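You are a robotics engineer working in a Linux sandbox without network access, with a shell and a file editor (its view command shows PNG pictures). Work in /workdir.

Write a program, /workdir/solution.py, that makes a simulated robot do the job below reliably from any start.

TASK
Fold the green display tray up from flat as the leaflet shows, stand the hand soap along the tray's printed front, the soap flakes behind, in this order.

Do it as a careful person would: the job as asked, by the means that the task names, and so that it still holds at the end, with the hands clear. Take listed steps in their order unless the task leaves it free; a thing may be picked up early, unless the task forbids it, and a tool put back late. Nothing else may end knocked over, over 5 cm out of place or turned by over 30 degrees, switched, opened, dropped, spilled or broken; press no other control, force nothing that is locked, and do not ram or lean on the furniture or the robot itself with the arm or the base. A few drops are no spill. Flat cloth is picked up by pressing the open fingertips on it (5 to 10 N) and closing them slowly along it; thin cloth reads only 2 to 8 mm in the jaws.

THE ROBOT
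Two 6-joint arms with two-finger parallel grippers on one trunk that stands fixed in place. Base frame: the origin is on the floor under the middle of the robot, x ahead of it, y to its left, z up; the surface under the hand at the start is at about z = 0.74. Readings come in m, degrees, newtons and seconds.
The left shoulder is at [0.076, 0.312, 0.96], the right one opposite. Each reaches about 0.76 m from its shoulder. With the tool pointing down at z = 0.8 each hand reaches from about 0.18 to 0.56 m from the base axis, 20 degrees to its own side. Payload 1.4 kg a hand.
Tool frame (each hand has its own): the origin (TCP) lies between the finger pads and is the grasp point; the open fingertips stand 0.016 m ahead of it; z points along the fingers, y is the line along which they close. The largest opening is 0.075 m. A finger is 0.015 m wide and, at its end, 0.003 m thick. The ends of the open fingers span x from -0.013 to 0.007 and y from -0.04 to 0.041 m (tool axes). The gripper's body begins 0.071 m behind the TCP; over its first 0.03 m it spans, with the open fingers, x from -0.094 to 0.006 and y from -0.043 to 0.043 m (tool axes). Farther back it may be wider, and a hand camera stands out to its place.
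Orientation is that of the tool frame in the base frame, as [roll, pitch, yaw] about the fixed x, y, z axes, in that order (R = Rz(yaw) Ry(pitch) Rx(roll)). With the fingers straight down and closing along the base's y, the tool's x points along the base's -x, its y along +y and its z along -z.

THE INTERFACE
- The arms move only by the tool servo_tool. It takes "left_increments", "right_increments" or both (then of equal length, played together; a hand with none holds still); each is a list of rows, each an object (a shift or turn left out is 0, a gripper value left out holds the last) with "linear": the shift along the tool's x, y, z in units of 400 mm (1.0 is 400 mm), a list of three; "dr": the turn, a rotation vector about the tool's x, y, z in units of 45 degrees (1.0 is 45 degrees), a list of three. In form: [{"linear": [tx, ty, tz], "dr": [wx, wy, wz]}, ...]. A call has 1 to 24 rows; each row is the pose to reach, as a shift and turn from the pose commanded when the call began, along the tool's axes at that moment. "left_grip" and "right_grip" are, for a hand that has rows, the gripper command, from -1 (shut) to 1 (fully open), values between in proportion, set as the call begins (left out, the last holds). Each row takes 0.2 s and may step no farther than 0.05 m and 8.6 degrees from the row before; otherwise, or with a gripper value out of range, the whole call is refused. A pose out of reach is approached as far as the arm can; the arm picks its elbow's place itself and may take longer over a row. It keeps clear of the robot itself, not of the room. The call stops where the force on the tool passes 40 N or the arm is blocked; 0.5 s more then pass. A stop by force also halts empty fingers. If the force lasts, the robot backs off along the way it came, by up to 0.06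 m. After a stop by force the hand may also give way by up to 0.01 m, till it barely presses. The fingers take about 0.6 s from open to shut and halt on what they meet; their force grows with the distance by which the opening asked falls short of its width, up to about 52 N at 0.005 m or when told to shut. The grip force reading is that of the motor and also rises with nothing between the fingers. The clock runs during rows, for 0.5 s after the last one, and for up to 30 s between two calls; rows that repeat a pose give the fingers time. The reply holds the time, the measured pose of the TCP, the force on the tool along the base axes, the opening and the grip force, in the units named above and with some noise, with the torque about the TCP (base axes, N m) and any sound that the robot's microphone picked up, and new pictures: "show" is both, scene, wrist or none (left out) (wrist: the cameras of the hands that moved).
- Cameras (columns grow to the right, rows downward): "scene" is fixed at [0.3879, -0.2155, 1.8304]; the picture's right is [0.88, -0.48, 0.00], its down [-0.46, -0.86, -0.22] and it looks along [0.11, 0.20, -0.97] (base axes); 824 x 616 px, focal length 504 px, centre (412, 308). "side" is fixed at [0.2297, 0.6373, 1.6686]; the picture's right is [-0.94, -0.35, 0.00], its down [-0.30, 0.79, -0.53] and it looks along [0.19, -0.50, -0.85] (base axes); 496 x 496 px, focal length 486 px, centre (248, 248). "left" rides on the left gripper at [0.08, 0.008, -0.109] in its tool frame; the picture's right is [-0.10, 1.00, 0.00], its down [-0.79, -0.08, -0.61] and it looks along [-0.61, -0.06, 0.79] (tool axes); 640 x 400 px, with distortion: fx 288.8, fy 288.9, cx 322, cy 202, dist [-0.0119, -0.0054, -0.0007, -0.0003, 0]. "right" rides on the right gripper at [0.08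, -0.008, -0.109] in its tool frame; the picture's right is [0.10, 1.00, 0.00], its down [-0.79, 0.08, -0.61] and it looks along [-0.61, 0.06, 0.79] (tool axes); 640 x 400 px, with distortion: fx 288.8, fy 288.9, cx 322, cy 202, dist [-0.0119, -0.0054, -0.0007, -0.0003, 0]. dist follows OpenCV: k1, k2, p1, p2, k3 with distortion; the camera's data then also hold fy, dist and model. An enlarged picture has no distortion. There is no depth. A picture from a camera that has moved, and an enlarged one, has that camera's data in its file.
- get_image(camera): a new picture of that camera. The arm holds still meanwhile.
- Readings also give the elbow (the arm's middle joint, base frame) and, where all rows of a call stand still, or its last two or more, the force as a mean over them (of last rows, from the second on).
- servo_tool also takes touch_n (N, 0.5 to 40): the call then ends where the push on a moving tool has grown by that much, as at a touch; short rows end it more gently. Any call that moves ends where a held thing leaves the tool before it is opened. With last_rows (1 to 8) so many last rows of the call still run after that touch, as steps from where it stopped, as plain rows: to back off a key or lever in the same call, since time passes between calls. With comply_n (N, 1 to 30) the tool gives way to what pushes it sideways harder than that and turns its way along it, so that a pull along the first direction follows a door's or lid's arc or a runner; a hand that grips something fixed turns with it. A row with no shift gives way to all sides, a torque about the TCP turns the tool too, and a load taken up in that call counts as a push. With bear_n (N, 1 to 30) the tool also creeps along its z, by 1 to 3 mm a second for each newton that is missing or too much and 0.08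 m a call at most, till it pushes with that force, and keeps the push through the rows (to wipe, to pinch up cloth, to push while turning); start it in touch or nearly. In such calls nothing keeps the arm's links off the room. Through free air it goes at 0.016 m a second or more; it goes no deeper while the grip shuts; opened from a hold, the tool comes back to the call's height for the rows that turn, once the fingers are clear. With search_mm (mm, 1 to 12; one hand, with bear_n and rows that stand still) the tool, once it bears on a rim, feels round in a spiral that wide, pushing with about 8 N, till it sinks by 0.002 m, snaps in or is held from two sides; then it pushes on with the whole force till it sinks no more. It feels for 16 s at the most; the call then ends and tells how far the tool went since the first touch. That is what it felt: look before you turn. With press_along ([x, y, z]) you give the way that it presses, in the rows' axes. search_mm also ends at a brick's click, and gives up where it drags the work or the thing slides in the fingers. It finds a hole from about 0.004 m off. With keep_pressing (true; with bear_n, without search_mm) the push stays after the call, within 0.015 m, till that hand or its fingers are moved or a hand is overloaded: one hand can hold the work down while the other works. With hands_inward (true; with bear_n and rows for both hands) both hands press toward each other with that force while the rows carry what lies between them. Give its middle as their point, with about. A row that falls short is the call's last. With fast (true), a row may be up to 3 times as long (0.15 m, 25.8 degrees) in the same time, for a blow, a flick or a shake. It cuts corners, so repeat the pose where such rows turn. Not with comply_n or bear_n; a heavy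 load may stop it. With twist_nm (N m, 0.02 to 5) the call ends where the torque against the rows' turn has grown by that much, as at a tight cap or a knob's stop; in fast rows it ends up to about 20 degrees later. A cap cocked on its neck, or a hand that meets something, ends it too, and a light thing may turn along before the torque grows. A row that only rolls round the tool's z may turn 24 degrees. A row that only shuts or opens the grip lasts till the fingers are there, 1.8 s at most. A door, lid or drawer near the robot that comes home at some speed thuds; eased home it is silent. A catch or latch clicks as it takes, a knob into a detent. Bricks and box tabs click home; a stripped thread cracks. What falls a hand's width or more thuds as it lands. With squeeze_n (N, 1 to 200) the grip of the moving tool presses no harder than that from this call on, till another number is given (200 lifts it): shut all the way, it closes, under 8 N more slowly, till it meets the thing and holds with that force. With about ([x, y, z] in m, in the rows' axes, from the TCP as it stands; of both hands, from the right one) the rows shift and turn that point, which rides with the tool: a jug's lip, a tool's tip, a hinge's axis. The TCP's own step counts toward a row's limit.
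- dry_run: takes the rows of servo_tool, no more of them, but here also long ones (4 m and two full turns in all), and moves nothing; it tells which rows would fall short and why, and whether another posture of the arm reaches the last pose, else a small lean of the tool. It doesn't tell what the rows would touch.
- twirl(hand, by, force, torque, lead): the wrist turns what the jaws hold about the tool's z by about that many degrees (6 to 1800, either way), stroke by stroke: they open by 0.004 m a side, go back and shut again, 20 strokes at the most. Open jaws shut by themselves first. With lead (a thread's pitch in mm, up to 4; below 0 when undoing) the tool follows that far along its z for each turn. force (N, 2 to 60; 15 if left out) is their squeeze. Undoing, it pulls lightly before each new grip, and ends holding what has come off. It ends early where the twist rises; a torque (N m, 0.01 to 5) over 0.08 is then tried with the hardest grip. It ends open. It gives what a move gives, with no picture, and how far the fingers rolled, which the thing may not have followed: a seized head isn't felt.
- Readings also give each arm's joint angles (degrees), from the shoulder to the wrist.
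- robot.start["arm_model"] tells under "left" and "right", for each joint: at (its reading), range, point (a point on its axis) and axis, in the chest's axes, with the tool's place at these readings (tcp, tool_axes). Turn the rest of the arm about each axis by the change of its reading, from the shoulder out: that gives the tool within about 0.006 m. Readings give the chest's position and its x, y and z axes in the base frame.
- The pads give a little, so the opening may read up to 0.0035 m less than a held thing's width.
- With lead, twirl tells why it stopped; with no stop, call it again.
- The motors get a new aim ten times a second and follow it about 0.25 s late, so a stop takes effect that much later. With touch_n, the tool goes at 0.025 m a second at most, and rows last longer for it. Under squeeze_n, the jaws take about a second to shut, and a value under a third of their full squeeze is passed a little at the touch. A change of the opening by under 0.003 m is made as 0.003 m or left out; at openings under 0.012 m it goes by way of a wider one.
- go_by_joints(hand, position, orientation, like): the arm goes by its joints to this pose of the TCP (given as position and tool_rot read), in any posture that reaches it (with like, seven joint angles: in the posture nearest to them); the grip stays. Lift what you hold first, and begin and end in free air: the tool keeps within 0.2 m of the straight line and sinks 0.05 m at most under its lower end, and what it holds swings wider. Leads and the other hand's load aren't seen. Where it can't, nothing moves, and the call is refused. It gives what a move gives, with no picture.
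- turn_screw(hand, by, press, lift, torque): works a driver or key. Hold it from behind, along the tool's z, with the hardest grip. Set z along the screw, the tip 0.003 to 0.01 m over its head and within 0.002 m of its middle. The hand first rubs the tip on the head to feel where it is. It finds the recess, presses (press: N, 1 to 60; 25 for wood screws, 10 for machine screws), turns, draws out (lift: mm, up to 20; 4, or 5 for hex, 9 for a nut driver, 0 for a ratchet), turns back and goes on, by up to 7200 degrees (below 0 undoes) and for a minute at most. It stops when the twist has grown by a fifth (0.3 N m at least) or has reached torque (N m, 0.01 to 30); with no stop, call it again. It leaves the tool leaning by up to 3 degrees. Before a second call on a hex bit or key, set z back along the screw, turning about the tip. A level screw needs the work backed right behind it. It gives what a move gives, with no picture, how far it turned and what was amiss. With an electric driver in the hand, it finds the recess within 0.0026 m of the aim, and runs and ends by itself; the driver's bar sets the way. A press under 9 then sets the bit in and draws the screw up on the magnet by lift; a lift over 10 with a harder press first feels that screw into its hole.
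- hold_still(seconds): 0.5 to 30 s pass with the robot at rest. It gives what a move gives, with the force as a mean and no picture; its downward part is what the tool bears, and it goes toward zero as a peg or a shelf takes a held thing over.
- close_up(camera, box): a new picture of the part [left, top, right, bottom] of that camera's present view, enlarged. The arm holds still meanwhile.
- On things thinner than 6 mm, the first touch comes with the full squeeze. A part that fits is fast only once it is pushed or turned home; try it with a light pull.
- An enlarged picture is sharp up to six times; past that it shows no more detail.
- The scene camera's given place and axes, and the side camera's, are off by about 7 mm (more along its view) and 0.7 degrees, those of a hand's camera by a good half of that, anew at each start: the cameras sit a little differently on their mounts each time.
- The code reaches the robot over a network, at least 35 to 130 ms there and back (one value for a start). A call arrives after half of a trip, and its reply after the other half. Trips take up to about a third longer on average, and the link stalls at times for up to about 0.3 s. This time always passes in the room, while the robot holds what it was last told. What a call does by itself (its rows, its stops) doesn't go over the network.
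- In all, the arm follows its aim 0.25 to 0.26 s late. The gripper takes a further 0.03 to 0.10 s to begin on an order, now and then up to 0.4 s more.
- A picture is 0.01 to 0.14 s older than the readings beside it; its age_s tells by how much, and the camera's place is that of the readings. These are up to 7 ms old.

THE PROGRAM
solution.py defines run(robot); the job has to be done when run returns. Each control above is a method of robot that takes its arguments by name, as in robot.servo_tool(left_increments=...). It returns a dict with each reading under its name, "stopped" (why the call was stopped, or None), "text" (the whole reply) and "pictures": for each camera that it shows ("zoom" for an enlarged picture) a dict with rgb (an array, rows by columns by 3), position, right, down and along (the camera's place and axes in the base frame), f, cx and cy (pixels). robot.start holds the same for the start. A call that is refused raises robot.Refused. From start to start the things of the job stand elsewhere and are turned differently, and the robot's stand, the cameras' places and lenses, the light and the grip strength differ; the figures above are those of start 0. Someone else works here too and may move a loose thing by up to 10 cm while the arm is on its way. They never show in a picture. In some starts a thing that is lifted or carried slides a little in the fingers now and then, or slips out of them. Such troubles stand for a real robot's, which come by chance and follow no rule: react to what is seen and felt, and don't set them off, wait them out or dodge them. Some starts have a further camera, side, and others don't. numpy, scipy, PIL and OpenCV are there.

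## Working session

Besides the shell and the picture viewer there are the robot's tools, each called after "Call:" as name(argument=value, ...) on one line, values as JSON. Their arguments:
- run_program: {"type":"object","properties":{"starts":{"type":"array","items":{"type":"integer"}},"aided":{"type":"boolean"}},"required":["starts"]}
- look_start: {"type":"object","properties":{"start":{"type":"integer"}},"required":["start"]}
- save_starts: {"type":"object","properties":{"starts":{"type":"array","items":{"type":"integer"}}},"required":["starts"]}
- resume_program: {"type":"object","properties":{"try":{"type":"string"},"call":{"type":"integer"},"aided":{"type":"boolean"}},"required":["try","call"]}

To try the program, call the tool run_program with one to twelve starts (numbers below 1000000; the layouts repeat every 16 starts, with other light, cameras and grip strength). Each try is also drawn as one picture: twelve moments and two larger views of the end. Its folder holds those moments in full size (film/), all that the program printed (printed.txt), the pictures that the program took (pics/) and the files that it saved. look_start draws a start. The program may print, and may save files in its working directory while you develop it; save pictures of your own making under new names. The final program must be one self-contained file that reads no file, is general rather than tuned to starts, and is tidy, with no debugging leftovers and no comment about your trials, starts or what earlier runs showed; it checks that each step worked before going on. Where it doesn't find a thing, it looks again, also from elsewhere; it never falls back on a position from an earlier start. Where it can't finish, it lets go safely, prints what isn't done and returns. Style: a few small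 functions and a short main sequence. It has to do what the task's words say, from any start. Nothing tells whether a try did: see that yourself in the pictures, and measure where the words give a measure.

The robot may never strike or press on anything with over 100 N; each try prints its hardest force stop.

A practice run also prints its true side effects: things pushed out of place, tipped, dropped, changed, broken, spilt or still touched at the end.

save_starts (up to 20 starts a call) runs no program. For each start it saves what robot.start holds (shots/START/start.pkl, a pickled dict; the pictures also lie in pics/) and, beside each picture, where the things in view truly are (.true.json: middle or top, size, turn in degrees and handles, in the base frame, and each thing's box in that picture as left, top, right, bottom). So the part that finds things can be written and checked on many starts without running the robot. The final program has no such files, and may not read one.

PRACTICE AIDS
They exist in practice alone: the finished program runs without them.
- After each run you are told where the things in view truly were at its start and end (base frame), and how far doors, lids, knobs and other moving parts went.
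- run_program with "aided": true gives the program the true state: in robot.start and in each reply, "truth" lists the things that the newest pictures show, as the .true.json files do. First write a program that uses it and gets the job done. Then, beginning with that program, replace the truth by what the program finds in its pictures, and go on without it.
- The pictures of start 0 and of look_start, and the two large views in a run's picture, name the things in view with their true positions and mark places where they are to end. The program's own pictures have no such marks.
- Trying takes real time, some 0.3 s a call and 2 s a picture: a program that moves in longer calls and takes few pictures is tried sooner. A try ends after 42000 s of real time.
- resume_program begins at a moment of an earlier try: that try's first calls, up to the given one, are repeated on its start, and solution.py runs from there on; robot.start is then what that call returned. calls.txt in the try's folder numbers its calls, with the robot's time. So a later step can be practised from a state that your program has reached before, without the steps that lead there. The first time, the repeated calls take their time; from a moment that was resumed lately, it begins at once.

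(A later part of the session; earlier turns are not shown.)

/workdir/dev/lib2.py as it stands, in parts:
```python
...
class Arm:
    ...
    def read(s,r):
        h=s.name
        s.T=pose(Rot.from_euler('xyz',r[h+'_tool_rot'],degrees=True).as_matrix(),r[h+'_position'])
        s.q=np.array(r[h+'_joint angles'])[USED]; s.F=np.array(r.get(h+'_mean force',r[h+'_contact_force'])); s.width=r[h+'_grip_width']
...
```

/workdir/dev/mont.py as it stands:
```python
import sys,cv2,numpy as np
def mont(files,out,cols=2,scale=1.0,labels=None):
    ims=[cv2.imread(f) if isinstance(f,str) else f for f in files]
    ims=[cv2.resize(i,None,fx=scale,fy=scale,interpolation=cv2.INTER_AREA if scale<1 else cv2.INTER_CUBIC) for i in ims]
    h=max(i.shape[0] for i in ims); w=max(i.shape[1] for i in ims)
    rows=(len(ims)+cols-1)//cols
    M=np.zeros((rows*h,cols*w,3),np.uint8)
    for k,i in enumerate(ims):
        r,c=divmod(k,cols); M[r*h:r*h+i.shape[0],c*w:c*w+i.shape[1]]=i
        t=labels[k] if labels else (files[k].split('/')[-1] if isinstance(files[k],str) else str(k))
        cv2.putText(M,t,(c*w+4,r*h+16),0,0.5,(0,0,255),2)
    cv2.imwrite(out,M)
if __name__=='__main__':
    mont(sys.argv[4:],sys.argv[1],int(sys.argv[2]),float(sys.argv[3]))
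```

View /workdir/v/a.png

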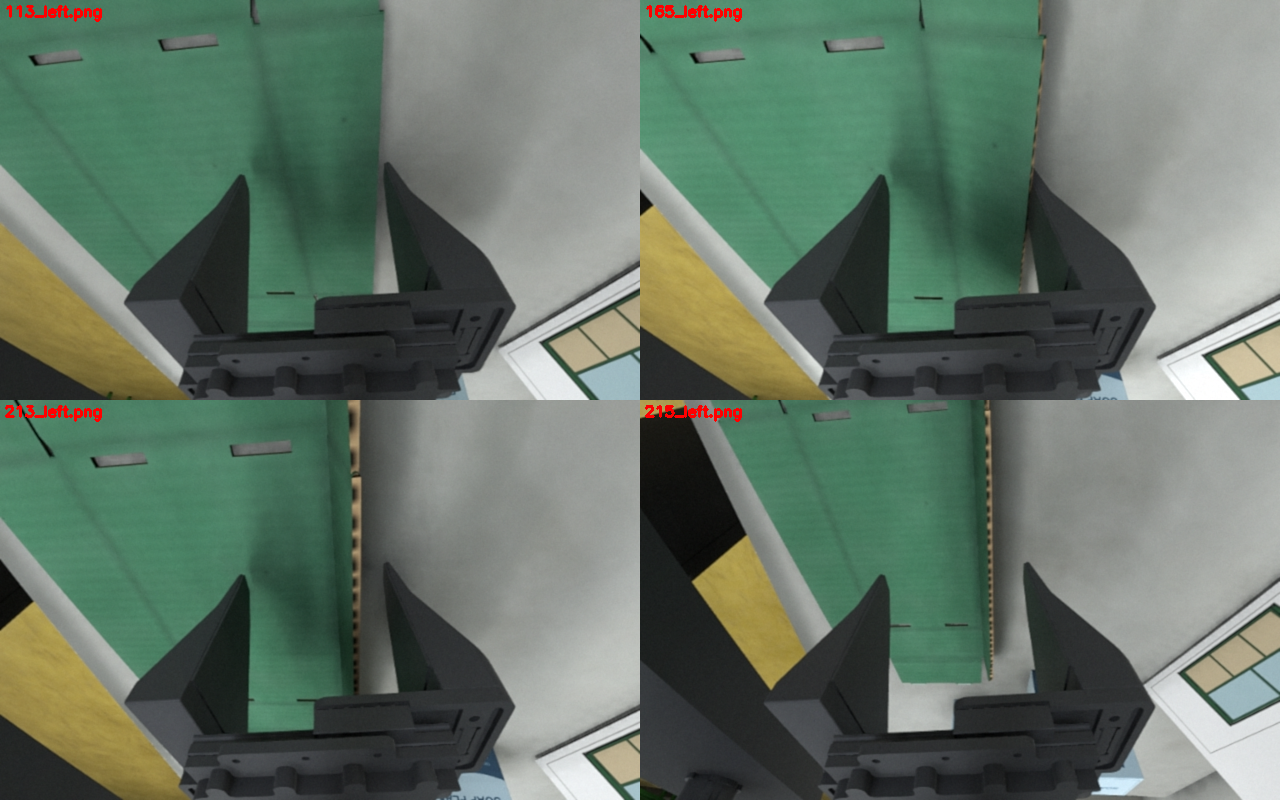

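```bash
cd /workdir; python3 - <<'E'
import pickle,json,cv2,numpy as np
# colour statistics of tray floor, table and boxes over the saved starts
for s in range(16):
    st=pickle.load(open(f'shots/{s}/start.pkl','rb'))
    out=[]
    for c,cam in st['pictures'].items():
        im=cam['rgb'].astype(float); R,G,B=im.transpose(2,0,1)
        g=(G-np.maximum(R,B))/(G+8)
        m=g>0.15
        n=(im.max(2)-im.min(2))/(im.max(2)+1)<0.15
        n&=im.max(2)>70
        out.append('%s %s g%.2f n%s'%(c[:2],np.median(im[m],0).astype(int) if m.any() else '-',np.median(g[m]) if m.any() else 0,np.median(im[n],0).astype(int)))
    print(s,' | '.join(out))
print(st['pictures']['left'].keys(), st.keys())
E
```

```text
0 sc [ 69 107  81] g0.23 n[166 161 149] | ri [56 89 66] g0.24 n[149 145 134] | le [58 89 66] g0.24 n[143 137 125] | si [53 87 66] g0.22 n[136 138 131]
1 sc [61 94 68] g0.25 n[160 149 137] | ri [ 70 111  84] g0.23 n[164 161 151] | le [52 83 62] g0.23 n[128 123 115] | si [ 66 107  81] g0.23 n[158 158 149]
2 sc [51 83 59] g0.27 n[126 125 110] | ri [64 97 67] g0.29 n[106 114 107] | le [51 81 60] g0.23 n[119 117 108] | si [39 78 31] g0.31 n[132 130 121]
3 sc [62 97 72] g0.24 n[149 144 134] | ri [ 65 100  72] g0.26 n[164 158 143] | le [53 88 66] g0.23 n[130 130 122] | si [61 91 65] g0.27 n[163 154 143]
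4 sc [48 76 54] g0.26 n[128 123 110] | ri [56 88 64] g0.25 n[138 134 120] | le [47 68 45] g0.28 n[89 92 85] | si [49 76 53] g0.28 n[168 160 146]
5 sc [55 91 65] g0.26 n[131 130 117] | ri [57 93 68] g0.26 n[148 149 135] | le [56 91 67] g0.25 n[128 128 116] | si [56 96 72] g0.23 n[124 129 120]
6 sc [61 99 70] g0.27 n[159 158 141] | ri [52 84 59] g0.28 n[130 129 113] | le [54 86 59] g0.28 n[150 145 128] | si [52 85 60] g0.27 n[135 136 121]
7 sc [35 60 45] g0.22 n[92 92 87] | ri [42 72 55] g0.22 n[105 108 102] | le [46 75 57] g0.22 n[110 108 101] | si [44 70 52] g0.23 n[113 109 102]
8 sc [ 68 108  77] g0.27 n[159 156 139] | ri [50 83 60] g0.26 n[128 128 117] | le [ 68 111  81] g0.25 n[160 161 147] | si [ 73 119  84] g0.27 n[169 170 151]
9 sc [58 97 76] g0.20 n[137 139 135] | ri [ 67 108  81] g0.24 n[163 161 150] | le [ 74 122  96] g0.20 n[164 168 164] | si [ 63 110  90] g0.17 n[146 155 157]
10 sc [ 63 102  73] g0.26 n[144 141 128] | ri [ 64 102  74] g0.25 n[151 147 135] | le [ 70 115  85] g0.24 n[149 150 139] | si [ 69 108  79] g0.25 n[149 145 132]
11 sc [43 73 52] g0.25 n[113 115 103] | ri [52 89 65] g0.25 n[126 132 120] | le [52 84 61] g0.25 n[130 130 118] | si [45 76 56] g0.24 n[109 111 102]
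12 sc [48 81 62] g0.21 n[115 116 110] | ri [51 84 64] g0.23 n[125 125 118] | le [50 80 61] g0.22 n[121 119 112] | si [51 83 63] g0.22 n[120 120 113]
13 sc [54 88 66] g0.23 n[134 134 124] | ri [42 72 52] g0.24 n[111 114 103] | le [53 83 60] g0.25 n[138 134 120] | si [52 82 59] g0.26 n[127 124 112]
14 sc [46 77 59] g0.21 n[118 120 115] | ri [59 96 72] g0.23 n[141 143 131] | le [53 88 66] g0.23 n[127 129 120] | si [48 78 57] g0.24 n[127 126 117]
15 sc [53 83 61] g0.24 n[131 125 116] | ri [64 99 76] g0.22 n[164 160 152] | le [44 71 53] g0.23 n[115 112 106] | si [48 79 59] g0.23 n[116 117 110]
dict_keys(['position', 'right', 'down', 'along', 'f', 'cx', 'cy', 'fy', 'dist', 'model', 'age_s', 'rgb']) dict_keys(['stopped', 'text', 'time_s', 'left_position', 'left_tool_rot', 'left_contact_force', 'left_torque', 'left_grip_width', 'left_gripper_force', 'left_joint angles', 'left_elbow', 'right_position', 'right_tool_rot', 'right_contact_force', 'right_torque', 'right_grip_width', 'right_gripper_force', 'right_joint angles', 'right_elbow', 'chest position', 'chest axes', 'pictures', 'arm_model'])
```

```bash
mkdir -p /workdir/src; cd /workdir; cat > src/a_geom.py <<'E'
"""Fold the display tray from its flat blank and stand the soap and the soap flakes in it."""
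import itertools

import cv2
import numpy as np
from scipy.spatial.transform import Rotation

X, Y, Z = np.eye(3)
TABLE = 0.74
HANDS = ('left', 'right')
SIDE = {'left': 1, 'right': -1}


class Trouble(Exception):
    """A step that cannot be carried out."""


# ---------------------------------------------------------------- geometry

def sind(deg):
    return np.sin(np.radians(deg))


def cosd(deg):
    return np.cos(np.radians(deg))


def wrap(deg, period=360):
    return (deg + period / 2) % period - period / 2


def unit(v):
    return np.asarray(v, float) / np.linalg.norm(v)


def rot(axis, deg):
    return cv2.Rodrigues(np.asarray(axis, float) * np.radians(deg))[0]


def rotvec(R):
    return Rotation.from_matrix(R).as_rotvec()


def pose(R=np.eye(3), p=(0, 0, 0)):
    T = np.eye(4)
    T[:3, :3], T[:3, 3] = R, p
    return T


def on_table(x, y, yaw):
    return pose(rot(Z, yaw), (x, y, TABLE))


def yaw_of(T):
    return np.degrees(np.arctan2(T[1, 0], T[0, 0]))


def inv(T):
    return pose(T[:3, :3].T, -T[:3, :3].T @ T[:3, 3])


def apply(T, points):
    return np.asarray(points, float) @ T[:3, :3].T + T[:3, 3]


def raised(T, dz):
    return pose(T[:3, :3], T[:3, 3] + dz * Z)


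def blend(A, B, s):
    turn = cv2.Rodrigues(rotvec(A[:3, :3].T @ B[:3, :3]) * s)[0]
    return pose(A[:3, :3] @ turn, A[:3, 3] + (B[:3, 3] - A[:3, 3]) * s)


def apart(A, B):
    """Distance in metres and in degrees between two poses."""
    return np.array([np.linalg.norm(A[:3, 3] - B[:3, 3]),
                     np.degrees(np.linalg.norm(rotvec(A[:3, :3].T @ B[:3, :3])))])
E
cat > src/b_blank.py <<'E'


# ---------------------------------------------------------------- the blank
# Tray frame: origin on the table under the floor's middle, x across the tray, y along it.
# A flap is named by its kind and by the signs of the sides that it lies on.

CARD = 0.003
HALF_WIDTH, HALF_LENGTH, WALL = 0.0615, 0.1084, 0.052
EAR_HINGE, TOP_HINGE, INNER_HINGE, FLAP_END = 0.105, 0.1613, 0.1681, 0.2184
SIGNS = (1, -1)


def rectangle(x0, x1, y0, y1):
    return np.array([(x0, y0), (x1, y0), (x1, y1), (x0, y1)], float)


def blank_panels():
    """Each panel's parent, hinge point, hinge axis and outline, as they lie flat."""
    panels = {'floor': (None, None, None, rectangle(-HALF_WIDTH, HALF_WIDTH, -HALF_LENGTH, HALF_LENGTH))}
    ear = np.array([(112, 105), (109.7, 136), (96.3, 161.5), (67, 161.5), (64, 158), (64, 105)]) / 1000
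    inner = np.array([(-0.0587, INNER_HINGE), (0.0587, INNER_HINGE), (0.0558, FLAP_END), (-0.0558, FLAP_END)])
    for s in SIGNS:
        panels['wall', s] = ('floor', s * HALF_WIDTH * X, -s * Y,
                             rectangle(HALF_WIDTH, HALF_WIDTH + WALL, -0.1054, 0.1054) * (s, 1))
    for e in SIGNS:
        for s in SIGNS:
            panels['ear', s, e] = (('wall', s), e * EAR_HINGE * Y, e * X, ear * (s, e))
        panels['outer', e] = ('floor', e * HALF_LENGTH * Y, e * X,
                              rectangle(-0.0628, 0.0628, HALF_LENGTH, TOP_HINGE) * (1, e))
        panels['top', e] = (('outer', e), e * TOP_HINGE * Y, e * X,
                            rectangle(-0.0587, 0.0587, TOP_HINGE, INNER_HINGE) * (1, e))
        panels['inner', e] = (('top', e), e * INNER_HINGE * Y, e * X, inner * (1, e))
    return panels


PANELS = blank_panels()
FLAPS = list(PANELS)[1:]
SLOTS = [rectangle(0.0195, 0.045, 0.0992, 0.1037) * (s, e) for s in SIGNS for e in SIGNS]


def panel_poses(angles):
    """Where each panel's middle plane stands in the tray frame, given the hinge angles."""
    poses = {'floor': pose(p=CARD / 2 * Z)}
    for name in FLAPS:
        parent, point, axis, _ = PANELS[name]
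        R = rot(axis, angles[name])
        poses[name] = poses[parent] @ pose(R, point - R @ point)
    return poses


def inside(outline, points):
    """Which of the plane points lie in a convex outline."""
    along = np.roll(outline, -1, 0) - outline
    d = points[:, None] - outline
    cross = along[:, 0] * d[..., 1] - along[:, 1] * d[..., 0]
    return (cross >= 0).all(1) | (cross <= 0).all(1)


def rim(outline, spacing):
    """Points along an outline, and the outward direction at each."""
    points, outward = [], []
    for a, b in zip(outline, np.roll(outline, -1, 0)):
        n = max(1, round(np.linalg.norm(b - a) / spacing))
        out = unit([b[1] - a[1], a[0] - b[0], 0])
        out *= np.sign(out[:2] @ (a - outline.mean(0)))
        points += [np.r_[a + (b - a) * (k + 0.5) / n, 0] for k in range(n)]
        outward += [out] * n
    return np.array(points), np.array(outward)


def panel_rims():
    rims = {name: rim(panel[3], 0.004) for name, panel in PANELS.items()}
    holes = [rim(slot, 0.003) for slot in SLOTS]
    rims['floor'] = (np.vstack([rims['floor'][0]] + [points for points, _ in holes]),
                     np.vstack([rims['floor'][1]] + [-out for _, out in holes]))
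    return rims


RIMS = panel_rims()
E
cat > src/c_vision.py <<'E'


# ---------------------------------------------------------------- pictures

class Picture:
    """A picture with its lens, its camera's given pose and its colours balanced to grey."""

    def __init__(self, data):
        U, _, Vt = np.linalg.svd(np.c_[data['right'], data['down'], data['along']])
        self.T = pose(U @ Vt, data['position'])
        self.f = np.array([data['f'], data.get('fy', data['f'])])
        self.centre = np.array([data['cx'], data['cy']]) - 0.5
        self.dist = np.array(data.get('dist', np.zeros(5)), float)
        rgb = np.asarray(data['rgb'], np.float32)
        few = rgb[::4, ::4].reshape(-1, 3)
        grey = few[(np.ptp(few, axis=1) < 0.2 * few.max(1)) & (few.max(1) > 60)]
        neutral = np.median(grey, 0) if len(grey) > 100 else np.ones(3, np.float32)
        self.rgb = cv2.GaussianBlur(rgb * (neutral.mean() / neutral), (0, 0), 0.7)
        r, g, b = cv2.split(self.rgb)
        self.tint = g - (r + b) / 2
        self.green = (g - np.maximum(r, b)) / (g + 8)
        self.blocked = np.zeros(g.shape, np.float32)

    def project(self, points):
        """Pixels of points given in the camera's frame."""
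        xy = points[..., :2] / np.maximum(points[..., 2:], 0.005)
        x, y = np.clip(xy[..., 0], -2, 2), np.clip(xy[..., 1], -2, 2)
        r2 = np.minimum(x * x + y * y, 2.5)
        k1, k2, p1, p2, k3 = self.dist
        tangential = np.stack([2 * p1 * x * y + p2 * (r2 + 2 * x * x), p1 * (r2 + 2 * y * y) + 2 * p2 * x * y], -1)
        return (xy * (1 + r2 * (k1 + r2 * (k2 + r2 * k3)))[..., None] + tangential) * self.f + self.centre

    def rays(self, pixels):
        """Directions in the camera's frame that the pixels look along."""
        rays = np.c_[(pixels - self.centre) / self.f, np.ones(len(pixels))]
        for _ in range(3):
            rays[:, :2] -= (self.project(rays) - pixels) / self.f
        return rays

    def block(self, points):
        """Mark the convex hull of these points (camera's frame) as hidden."""
        hull = cv2.convexHull(np.clip(self.project(points), -4000, 4000).astype(np.int32))
        cv2.fillConvexPoly(self.blocked, hull, 1)


def sample(image, pixels, border=0.0):
    pixels = np.atleast_3d(pixels).astype(np.float32)
    return cv2.remap(image, pixels[..., 0], pixels[..., 1], cv2.INTER_LINEAR, borderValue=(border,) * 3)


def find_steps(picture, level, is_in, pixels, normals, reach):
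    """How far along each normal `level` steps down from a region where `is_in` holds; NaN where it doesn't."""
    offsets = np.arange(-reach - 3, reach + 3.1, 0.5)
    lines = pixels[:, None] + normals[:, None] * offsets[:, None]
    level, is_in = sample(level, lines), sample(is_in.astype(np.float32), lines)
    hidden = sample(picture.blocked, lines, 1.0) > 0.01
    drop = level[:, 3:-9] + level[:, 4:-8] - level[:, 8:-4] - level[:, 9:-3]
    valid = (is_in[:, :-12] > 0.9) & (np.minimum(is_in[:, 10:-2], is_in[:, 12:]) < 0.1)
    valid &= ~(hidden[:, :-12] | hidden[:, 6:-6] | hidden[:, 12:])
    offsets = offsets[6:-6]
    score = np.where(valid, drop, 0) * (1 - 0.5 * np.abs(offsets) / reach)
    best = np.clip(score.argmax(1), 2, len(offsets) - 3)
    near = best[:, None] + np.arange(-2, 3)
    weight = np.maximum(np.take_along_axis(drop, near, 1), 1e-6) ** 2
    found = (weight * offsets[near]).sum(1) / weight.sum(1)
    return np.where((score.max(1) > 0) & ~hidden[:, hidden.shape[1] // 2], found, np.nan), hidden[:, hidden.shape[1] // 2]


def fit_edges(measure, start, spread, reaches):
    """Least-squares fit of parameters to edges seen in pictures, coarse to fine.

    measure(x, reach) gives the function from parameters to pixel errors, and the number of edge points
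    that should be in view. Returns the parameters, their standard errors and the share of points matched.
    """
    x, step = np.array(start, float), np.diag(spread) * 1e-3
    for reach in reaches:
        errors, expected = measure(x, reach)
        for _ in range(3):
            r = errors(x)
            J = np.stack([errors(x + d) - r for d in step], 1) * 1e3
            scale = max(0.6, reach / 5)
            w = 1 / (1 + (r / scale) ** 2) ** 2 / (3 * scale) ** 2
            H = J.T @ (J * w[:, None]) + np.eye(len(x))
            x -= spread * np.linalg.solve(H, J.T @ (w * r) + (x - start) / spread)
    matched = (np.abs(errors(x)) < 1.5).sum()
    return x, spread * np.sqrt(np.diag(np.linalg.inv(H))), matched / max(expected, 60)


def tray_outline(picture, T, angles):
    """Rim points of the green faces that show against something else, with the tray at T in the camera's frame."""
    poses = {name: T @ P for name, P in panel_poses(angles).items()}
    faces = {name: -np.sign(P[:3, 2] @ P[:3, 3]) * CARD / 2 * Z for name, P in poses.items()}
    owner = np.concatenate([[k] * len(RIMS[name][0]) for k, name in enumerate(PANELS)])
    flat = np.vstack([RIMS[name][0] + faces[name] for name in PANELS])
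    points = np.vstack([apply(poses[name], RIMS[name][0] + faces[name]) for name in PANELS])
    outward = np.vstack([RIMS[name][1] @ poses[name][:3, :3].T for name in PANELS])
    tangent = np.vstack([np.cross(Z, RIMS[name][1]) @ poses[name][:3, :3].T for name in PANELS])
    pixels = picture.project(points)
    normals = (picture.project(points + 1e-4 * tangent) - pixels)[:, ::-1] * (1, -1)
    normals /= np.linalg.norm(normals, axis=1, keepdims=True) + 1e-12
    normals *= np.sign(((picture.project(points + 1e-4 * outward) - pixels) * normals).sum(1))[:, None]

    def on_green(pixels):
        rays, hit = picture.rays(pixels), np.zeros(len(pixels), bool)
        for name, P in poses.items():
            eye, rays_here = inv(P)[:3, 3], rays @ P[:3, :3]
            depth = (faces[name][2] - eye[2]) / (rays_here[:, 2] + 1e-12)
            at = eye[:2] + depth[:, None] * rays_here[:, :2]
            on = inside(PANELS[name][3], at) & (depth > 0)
            for slot in SLOTS if name == 'floor' else ():
                on &= ~inside(slot, at)
            hit |= on
        return hit

    height, width = picture.green.shape
    keep = (points[:, 2] > 0.03) & (pixels > 0).all(1) & (pixels < (width, height)).all(1)
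    keep[keep] = (~on_green(pixels[keep] + 1.0 * normals[keep]) & ~on_green(pixels[keep] + 3 * normals[keep])
                  & on_green(pixels[keep] - 3 * normals[keep])) if keep.any() else False
    return owner[keep], flat[keep], pixels[keep], normals[keep]


def fit_tray(picture, model, start, spread, reaches):
    """Fit the blank to a picture; model(x) gives the tray's pose in the camera's frame and its hinge angles."""
    def measure(x, reach):
        owner, flat, pixels, normals = tray_outline(picture, *model(x))
        if not len(owner):
            return lambda x: np.zeros(0), 0
        found, hidden = find_steps(picture, picture.tint, picture.green > 0.11, pixels, normals, reach)
        ok = np.isfinite(found)
        owner, flat, normals, seen = owner[ok], flat[ok], normals[ok], (pixels + normals * found[:, None])[ok]

        def errors(x):
            T, angles = model(x)
            P = (T @ np.array(list(panel_poses(angles).values())))[owner]
            points = np.einsum('nij,nj->ni', P[:, :3, :3], flat) + P[:, :3, 3]
            return ((picture.project(points) - seen) * normals).sum(1)
        return errors, (~hidden).sum()
    return fit_edges(measure, start, spread, reaches)
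E
cat > dev/t1.py <<'E'
import pickle,json,sys,time
for f in 'a_geom b_blank c_vision'.split(): exec(open(f'src/{f}.py').read())
np.set_printoptions(precision=4,suppress=True,linewidth=200)
def draw(pic,T,ang,scale=1):
    im=cv2.resize(np.clip(pic.rgb,0,255).astype('u1')[:,:,::-1],None,fx=scale,fy=scale)
    o,fl,px,nm=tray_outline(pic,T,ang)
    for p in px: cv2.circle(im,tuple(((p+.5)*scale*16-8).astype(int)),12,(0,0,255),-1,cv2.LINE_AA,4)
    return im
def load(path):
    d=json.load(open(path[:-4]+'.json')); d['rgb']=cv2.imread(path)[:,:,::-1]; return Picture(d)
if __name__=='__main__':
  ims=[]
  for s in range(16):
    st=pickle.load(open(f'shots/{s}/start.pkl','rb'))
    t=[x for x in json.load(open(f'shots/{s}/pics/000_scene.true.json'))['things'] if x['name']=='green display tray'][0]
    for c in ('scene','left','right'):
        pic=Picture(st['pictures'][c]); ang={n:0 for n in FLAPS}
        F=on_table(*t['centre'][:2],t['yaw']+90)
        def model(x):
            C=pose(cv2.Rodrigues(np.radians(x[3:6]))[0]@pic.T[:3,:3],pic.T[:3,3]+x[:3])
            return inv(C)@F,ang
        t0=time.time()
        sp=np.array([.007]*3+[.7]*3) if c=='scene' else np.array([.015]*3+[3]*3)
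        x,sd,q=fit_tray(pic,model,np.zeros(6),sp,(20,10,5,3) if c=='scene' else (40,30,20,10,5,3))
        print(s,c,(x[:3]*1000).round(1),x[3:].round(1),(sd[:3]*1000).round(1),sd[3:].round(2),'%.2f %.1fs'%(q,time.time()-t0))
        if c!='scene' and q>0.2: ims.append(draw(pic,*model(x)))
  while len(ims)%3: ims.append(ims[0]*0)
  cv2.imwrite('v/a.png',np.vstack([np.hstack(ims[i:i+3]) for i in range(0,min(len(ims),9),3)]))
E
python3 dev/t1.py
```

```text
0 scene [-1.8 -0.9  7.4] [ 0.3  0.1 -0.3] [6.  5.8 2.9] [0.3  0.31 0.15] 0.78 0.0s
0 left [ 8.1 -6.6  1.8] [-1.9  1.   1.7] [4.4 5.4 5.5] [0.37 0.47 0.49] 0.82 0.0s
0 right [ 2.3 -1.  -9.3] [-2.1 -0.7  1.6] [1.7 1.4 2. ] [0.18 0.35 0.12] 0.85 0.1s
1 scene [-1.5  1.3  0.6] [ 0.5  0.2 -0.5] [6.  6.3 3.4] [0.25 0.25 0.14] 0.64 0.0s
1 left [-5.4 -2.6  2.2] [ 1.2 -2.1  2.8] [3.3 3.5 3.1] [0.51 0.54 0.27] 0.98 0.1s
1 right [ -1.4  -3.  -11.8] [-0.2 -2.6  2.2] [2.4 2.6 1.2] [0.4  0.36 0.12] 0.88 0.1s
2 scene [ 2.6  0.9 -1.8] [ 0.4 -0.4  0. ] [5.7 6.  3.6] [0.22 0.23 0.11] 0.92 0.0s
2 left [ 0.6 -1.2 -0.7] [-0.   1.  -1.9] [4.7 4.9 6.9] [0.61 0.57 0.39] 1.00 0.0s
2 right [ 4.7  1.6 -4.8] [ 0.4  0.3 -3.5] [2.1 1.8 0.8] [0.29 0.36 0.09] 0.83 0.1s
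3 scene [  4.9  -0.6 -16.7] [0.2 0.1 0.8] [5.7 5.8 2.2] [0.29 0.29 0.12] 0.96 0.0s
3 left [ 2.  -1.7 -3. ] [2.3 1.2 1. ] [2.1 1.9 1.3] [0.18 0.24 0.21] 0.77 0.1s
3 right [ 7.4 -2.3 -2.9] [2.4 1.7 3.3] [1.6 1.3 1.8] [0.24 0.24 0.1 ] 0.93 0.1s
4 scene [-0.9 -0.2  5. ] [0.2 0.2 0.4] [5.8 5.7 1.8] [0.3  0.31 0.1 ] 0.99 0.0s
4 left [14.9  2.  -4.7] [ 3.2  1.5 -5.2] [1.6 3.7 2.4] [0.34 0.28 0.24] 0.78 0.1s
4 right [ 2.  1. -1.] [ 1.1 -2.3 -2. ] [1.7 2.3 2.9] [0.24 0.33 0.17] 0.87 0.1s
5 scene [ 8.1  1.8 -9.9] [ 0.4 -0.3 -0.2] [5.  5.9 3.2] [0.29 0.3  0.14] 0.78 0.0s
5 left [ 8.4 -8.7 -0.1] [-0.8  2.6 -1.5] [2.5 2.2 5.3] [0.29 0.31 0.25] 0.68 0.1s
5 right [ 6.  -6.1 -0.6] [-1.1  2.7 -1.7] [1.1 2.  2.2] [0.2  0.26 0.19] 0.82 0.1s
6 scene [-0.1 -0.5  0.5] [-0.2 -0.1  0.2] [5.5 5.7 3.8] [0.3  0.31 0.15] 0.47 0.0s
6 left [-5.  -6.8 -5.1] [ 1.3 -0.1  3.7] [1.6 1.4 1.6] [0.18 0.29 0.1 ] 0.92 0.1s
6 right [0.  3.8 1.4] [-0.3 -0.7 -0.1] [1.1 1.5 1.2] [0.19 0.19 0.12] 0.92 0.1s
7 scene [ 4.5  0.7 -8.1] [ 0.3  0.  -1. ] [5.  5.4 2.3] [0.29 0.29 0.11] 0.74 0.0s
7 left [ 5.2 -6.7 -7.6] [ 2.7 -3.2 -0.1] [1.6 2.  2.2] [0.23 0.29 0.14] 0.91 0.1s
7 right [-3.3  1.8  6. ] [-2.   1.  -1.3] [1.7 1.6 1.6] [0.21 0.27 0.1 ] 0.95 0.1s
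8 scene [1.2 2.  1. ] [ 0.3 -0.2  0.2] [5.  5.9 2.9] [0.28 0.28 0.12] 0.91 0.0s
8 left [10.4  8.   1. ] [ 1.6  3.6 -0.9] [1.6 1.2 2.5] [0.17 0.35 0.13] 0.79 0.1s
8 right [ -7.8 -12.7  -2.7] [-2.1 -4.2 -1.3] [4.2 7.3 6.4] [0.57 0.71 0.54] 0.88 0.0s
9 scene [-2.   1.2 -4.8] [0.2 0.9 0.2] [4.4 5.2 2.2] [0.26 0.24 0.11] 0.99 0.0s
9 left [-9.8  8.5  8.3] [-2.1 -1.5  0.9] [6.4 7.5 4.5] [0.94 0.85 0.46] 0.96 0.0s
9 right [ 9.3  6.2 -2.7] [-1.6  1.4 -0.2] [4.  4.3 4.2] [0.53 0.48 0.41] 0.94 0.0s
10 scene [ 0.4  1.2 -4.3] [ 0.3 -0.1  0.2] [6.1 6.1 1.5] [0.3  0.31 0.1 ] 1.00 0.0s
10 left [-4.4 -0.8 -1.7] [ 1.  -0.2  0.5] [3.2 4.  3.4] [0.45 0.44 0.25] 0.99 0.0s
10 right [ 5.1 -2.8 -1.2] [-0.9 -0.9 -0.9] [10.   8.3 13.1] [1.08 1.8  0.89] 0.51 0.0s
11 scene [ 3.  -3.  -9.5] [-0.2  0.3 -0. ] [5.2 5.8 2.6] [0.28 0.27 0.13] 0.98 0.0s
11 left [ 2.3  0.3 -0.2] [ 0.1 -0.1 -0.4] [4.5 5.6 5.1] [0.41 0.48 0.52] 0.97 0.0s
11 right [ 5.9  2.1 -3.9] [ 2.2 -0.  -2.6] [1.6 0.9 1.2] [0.13 0.29 0.08] 0.89 0.1s
12 scene [0.2 0.3 0.6] [ 0.  -0.  -0.3] [6.1 6.1 1.7] [0.3  0.3  0.11] 1.00 0.0s
12 left [-0.1  1.1 -2.8] [ 1.2 -1.   0.5] [3.  4.  3.4] [0.44 0.41 0.26] 0.98 0.0s
12 right [-3.7 -0.2  0.7] [-0.1  1.  -0.2] [5.  6.3 5.9] [0.47 0.55 0.62] 0.81 0.0s
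13 scene [-1.7  2.1  8.2] [ 0.3 -0.  -0.1] [5.9 6.1 2.2] [0.31 0.3  0.12] 1.00 0.0s
13 left [ 1.1 -0.6 -1.2] [ 0.3 -0.1 -0.9] [1.9 1.3 4.4] [0.37 0.17 0.19] 0.76 0.1s
13 right [ 5.6  0.8 -1.8] [-2.3  1.3  0.4] [1.5 1.1 1.6] [0.18 0.21 0.14] 0.86 0.1s
14 scene [ 0.  -3.5  0.2] [-0.5  0.  -0.5] [5.7 5.6 2.6] [0.31 0.32 0.13] 0.54 0.0s
14 left [10.6  3.4  1.6] [ 3.9  2.7 -1.2] [1.5 1.  1. ] [0.15 0.26 0.07] 0.89 0.1s
14 right [13.1 -4.2 -4.2] [-2.4  3.   0.3] [1.2 1.1 1. ] [0.16 0.22 0.09] 0.91 0.1s
15 scene [-0.8 -3.8  5.6] [-0.3 -0.1 -0.4] [5.7 5.6 2.9] [0.29 0.31 0.12] 0.82 0.0s
15 left [12.   6.7 -2.4] [ 1.7  3.1 -4. ] [1.6 3.7 3.3] [0.36 0.37 0.27] 0.69 0.1s
15 right [ 0.7  2.5 -5.9] [-1.4 -0.8  0.6] [1.4 3.2 2. ] [0.27 0.22 0.25] 0.84 0.1s
```

View /workdir/v/a.png

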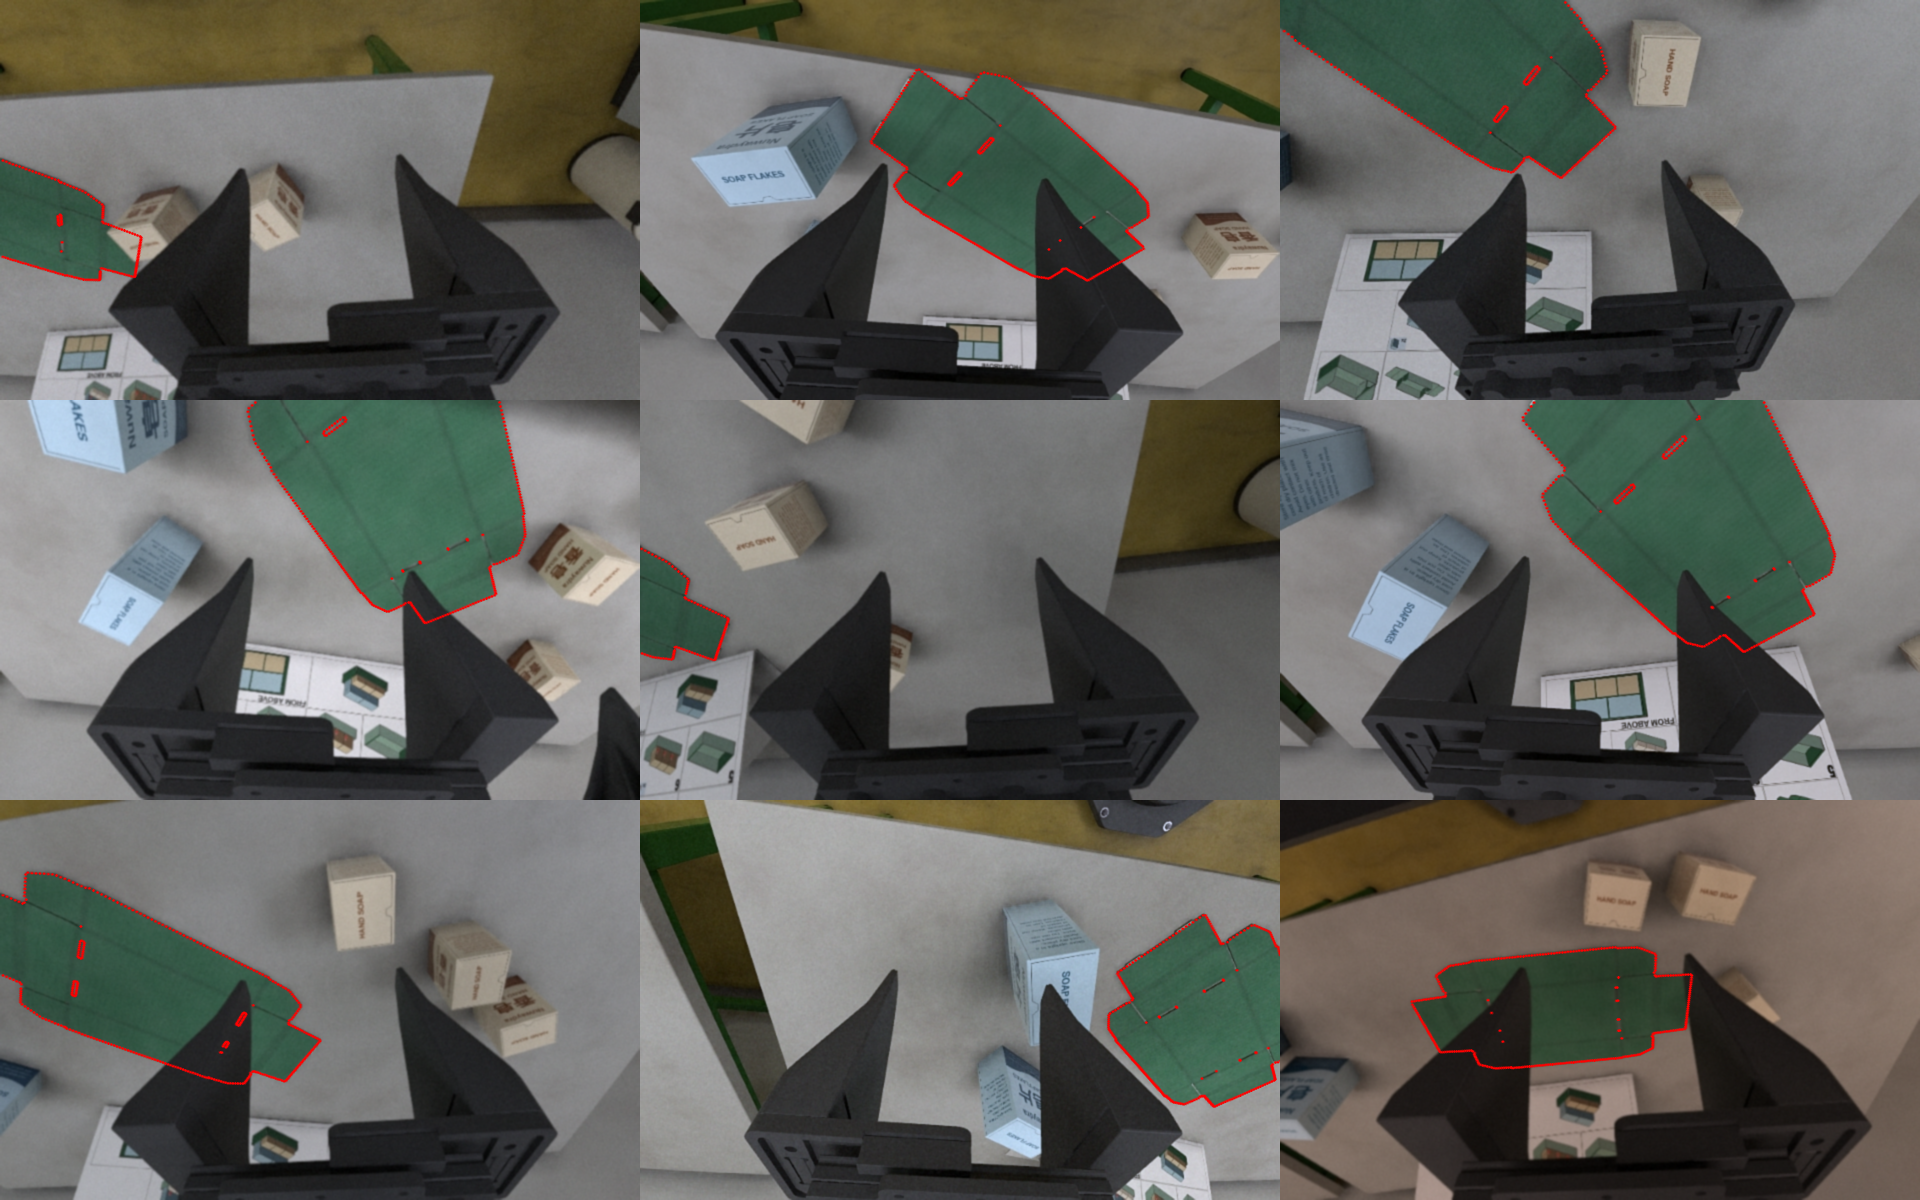

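```bash
cd /workdir; sed -i 's/np.ptp(few, axis=1) < 0.2 \* few.max(1)/np.ptp(few, axis=1) < 0.3 * few.max(1)/' src/c_vision.py; cat > dev/t2.py <<'E'
exec(open('dev/t1.py').read().split("if __name__")[0])
ims=[];acc=[]
ys=np.arange(-0.075,0.075,0.0002); zs=np.arange(0.03,-0.075,-0.0002)
P=np.stack(np.broadcast_arrays(0.005,ys[None,:],zs[:,None]),-1)
for s in range(16):
    st=pickle.load(open(f'shots/{s}/start.pkl','rb'))
    for h in HANDS:
        pic=Picture(st['pictures'][h])
        T=pose(Rotation.from_euler('xyz',st[h+'_tool_rot'],degrees=True).as_matrix(),st[h+'_position'])
        M=inv(T)@pic.T
        if s<5: print(s,h,M[:3,3],M[:3,2],M[:3,0],pic.f,pic.centre,pic.dist,st[h+'_grip_width'])
        im=sample(pic.rgb,pic.project(apply(inv(M),P)))
        ims.append(im); acc.append((im.max(2)<55))
A=np.array(acc).astype('f4')
out=[np.clip(ims[0]*2,0,255),np.clip(ims[7]*2,0,255),np.repeat(A[0::2].mean(0)[...,None],3,2)*255,np.repeat(A[1::2].mean(0)[...,None],3,2)*255]
out=[o.astype('u1')[:,:,::-1].copy() for o in out]
for o in out:
    for y in (-.0375,.0375): cv2.line(o,(int((y+.075)/.0002),0),(int((y+.075)/.0002),600),(0,0,255),1)
    for z in (0.016,0): cv2.line(o,(0,int((.03-z)/.0002)),(800,int((.03-z)/.0002)),(0,0,255),1)
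cv2.imwrite('v/a.png',np.vstack([np.hstack(out[:2]),np.hstack(out[2:])]))
E
python3 dev/t2.py; python3 dev/mont.py v/b.png 2 0.8 runs/015_start4/pics/013_zoom.png runs/015_start4/pics/016_zoom.png
```

```text
0 left [ 0.0801  0.0082 -0.1096] [-0.6082 -0.0607  0.7915] [-0.0974  0.9952  0.0015] [288.8 288.9] [321.5 201.5] [-0.0119 -0.0054 -0.0007 -0.0003  0.    ] 0.075
0 right [ 0.0798 -0.0074 -0.1097] [-0.608   0.0595  0.7917] [0.0978 0.9952 0.0003] [288.8 288.9] [321.5 201.5] [-0.0119 -0.0054 -0.0007 -0.0003  0.    ] 0.075
1 left [ 0.08    0.008  -0.1097] [-0.6095 -0.0598  0.7905] [-0.0982  0.9952 -0.0004] [288.8 288.9] [321.5 201.5] [-0.0119 -0.0054 -0.0007 -0.0003  0.    ] 0.075
1 right [ 0.0791 -0.0077 -0.1097] [-0.6099  0.0588  0.7903] [0.0973 0.9953 0.001 ] [288.8 288.9] [321.5 201.5] [-0.0119 -0.0054 -0.0007 -0.0003  0.    ] 0.075
2 left [ 0.0807  0.0078 -0.1095] [-0.6101 -0.0615  0.79  ] [-0.0991  0.9951  0.001 ] [288.8 288.9] [321.5 201.5] [-0.0119 -0.0054 -0.0007 -0.0003  0.    ] 0.075
2 right [ 0.0807 -0.0069 -0.1098] [-0.6098  0.0592  0.7904] [0.0967 0.9953 0.0001] [288.8 288.9] [321.5 201.5] [-0.0119 -0.0054 -0.0007 -0.0003  0.    ] 0.075
3 left [ 0.0798  0.0081 -0.1098] [-0.6081 -0.0599  0.7916] [-0.0985  0.9951 -0.0004] [288.8 288.9] [321.5 201.5] [-0.0119 -0.0054 -0.0007 -0.0003  0.    ] 0.075
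3 right [ 0.0792 -0.008  -0.1098] [-0.6084  0.0601  0.7914] [ 0.097   0.9953 -0.0009] [288.8 288.9] [321.5 201.5] [-0.0119 -0.0054 -0.0007 -0.0003  0.    ] 0.075
4 left [ 0.0806  0.0079 -0.1097] [-0.6087 -0.0592  0.7912] [-0.0983  0.9952 -0.0012] [288.8 288.9] [321.5 201.5] [-0.0119 -0.0054 -0.0007 -0.0003  0.    ] 0.075
4 right [ 0.0804 -0.0068 -0.11  ] [-0.6087  0.0592  0.7912] [ 0.0962  0.9954 -0.0005] [288.8 288.9] [321.5 201.5] [-0.0119 -0.0054 -0.0007 -0.0003  0.    ] 0.075
```

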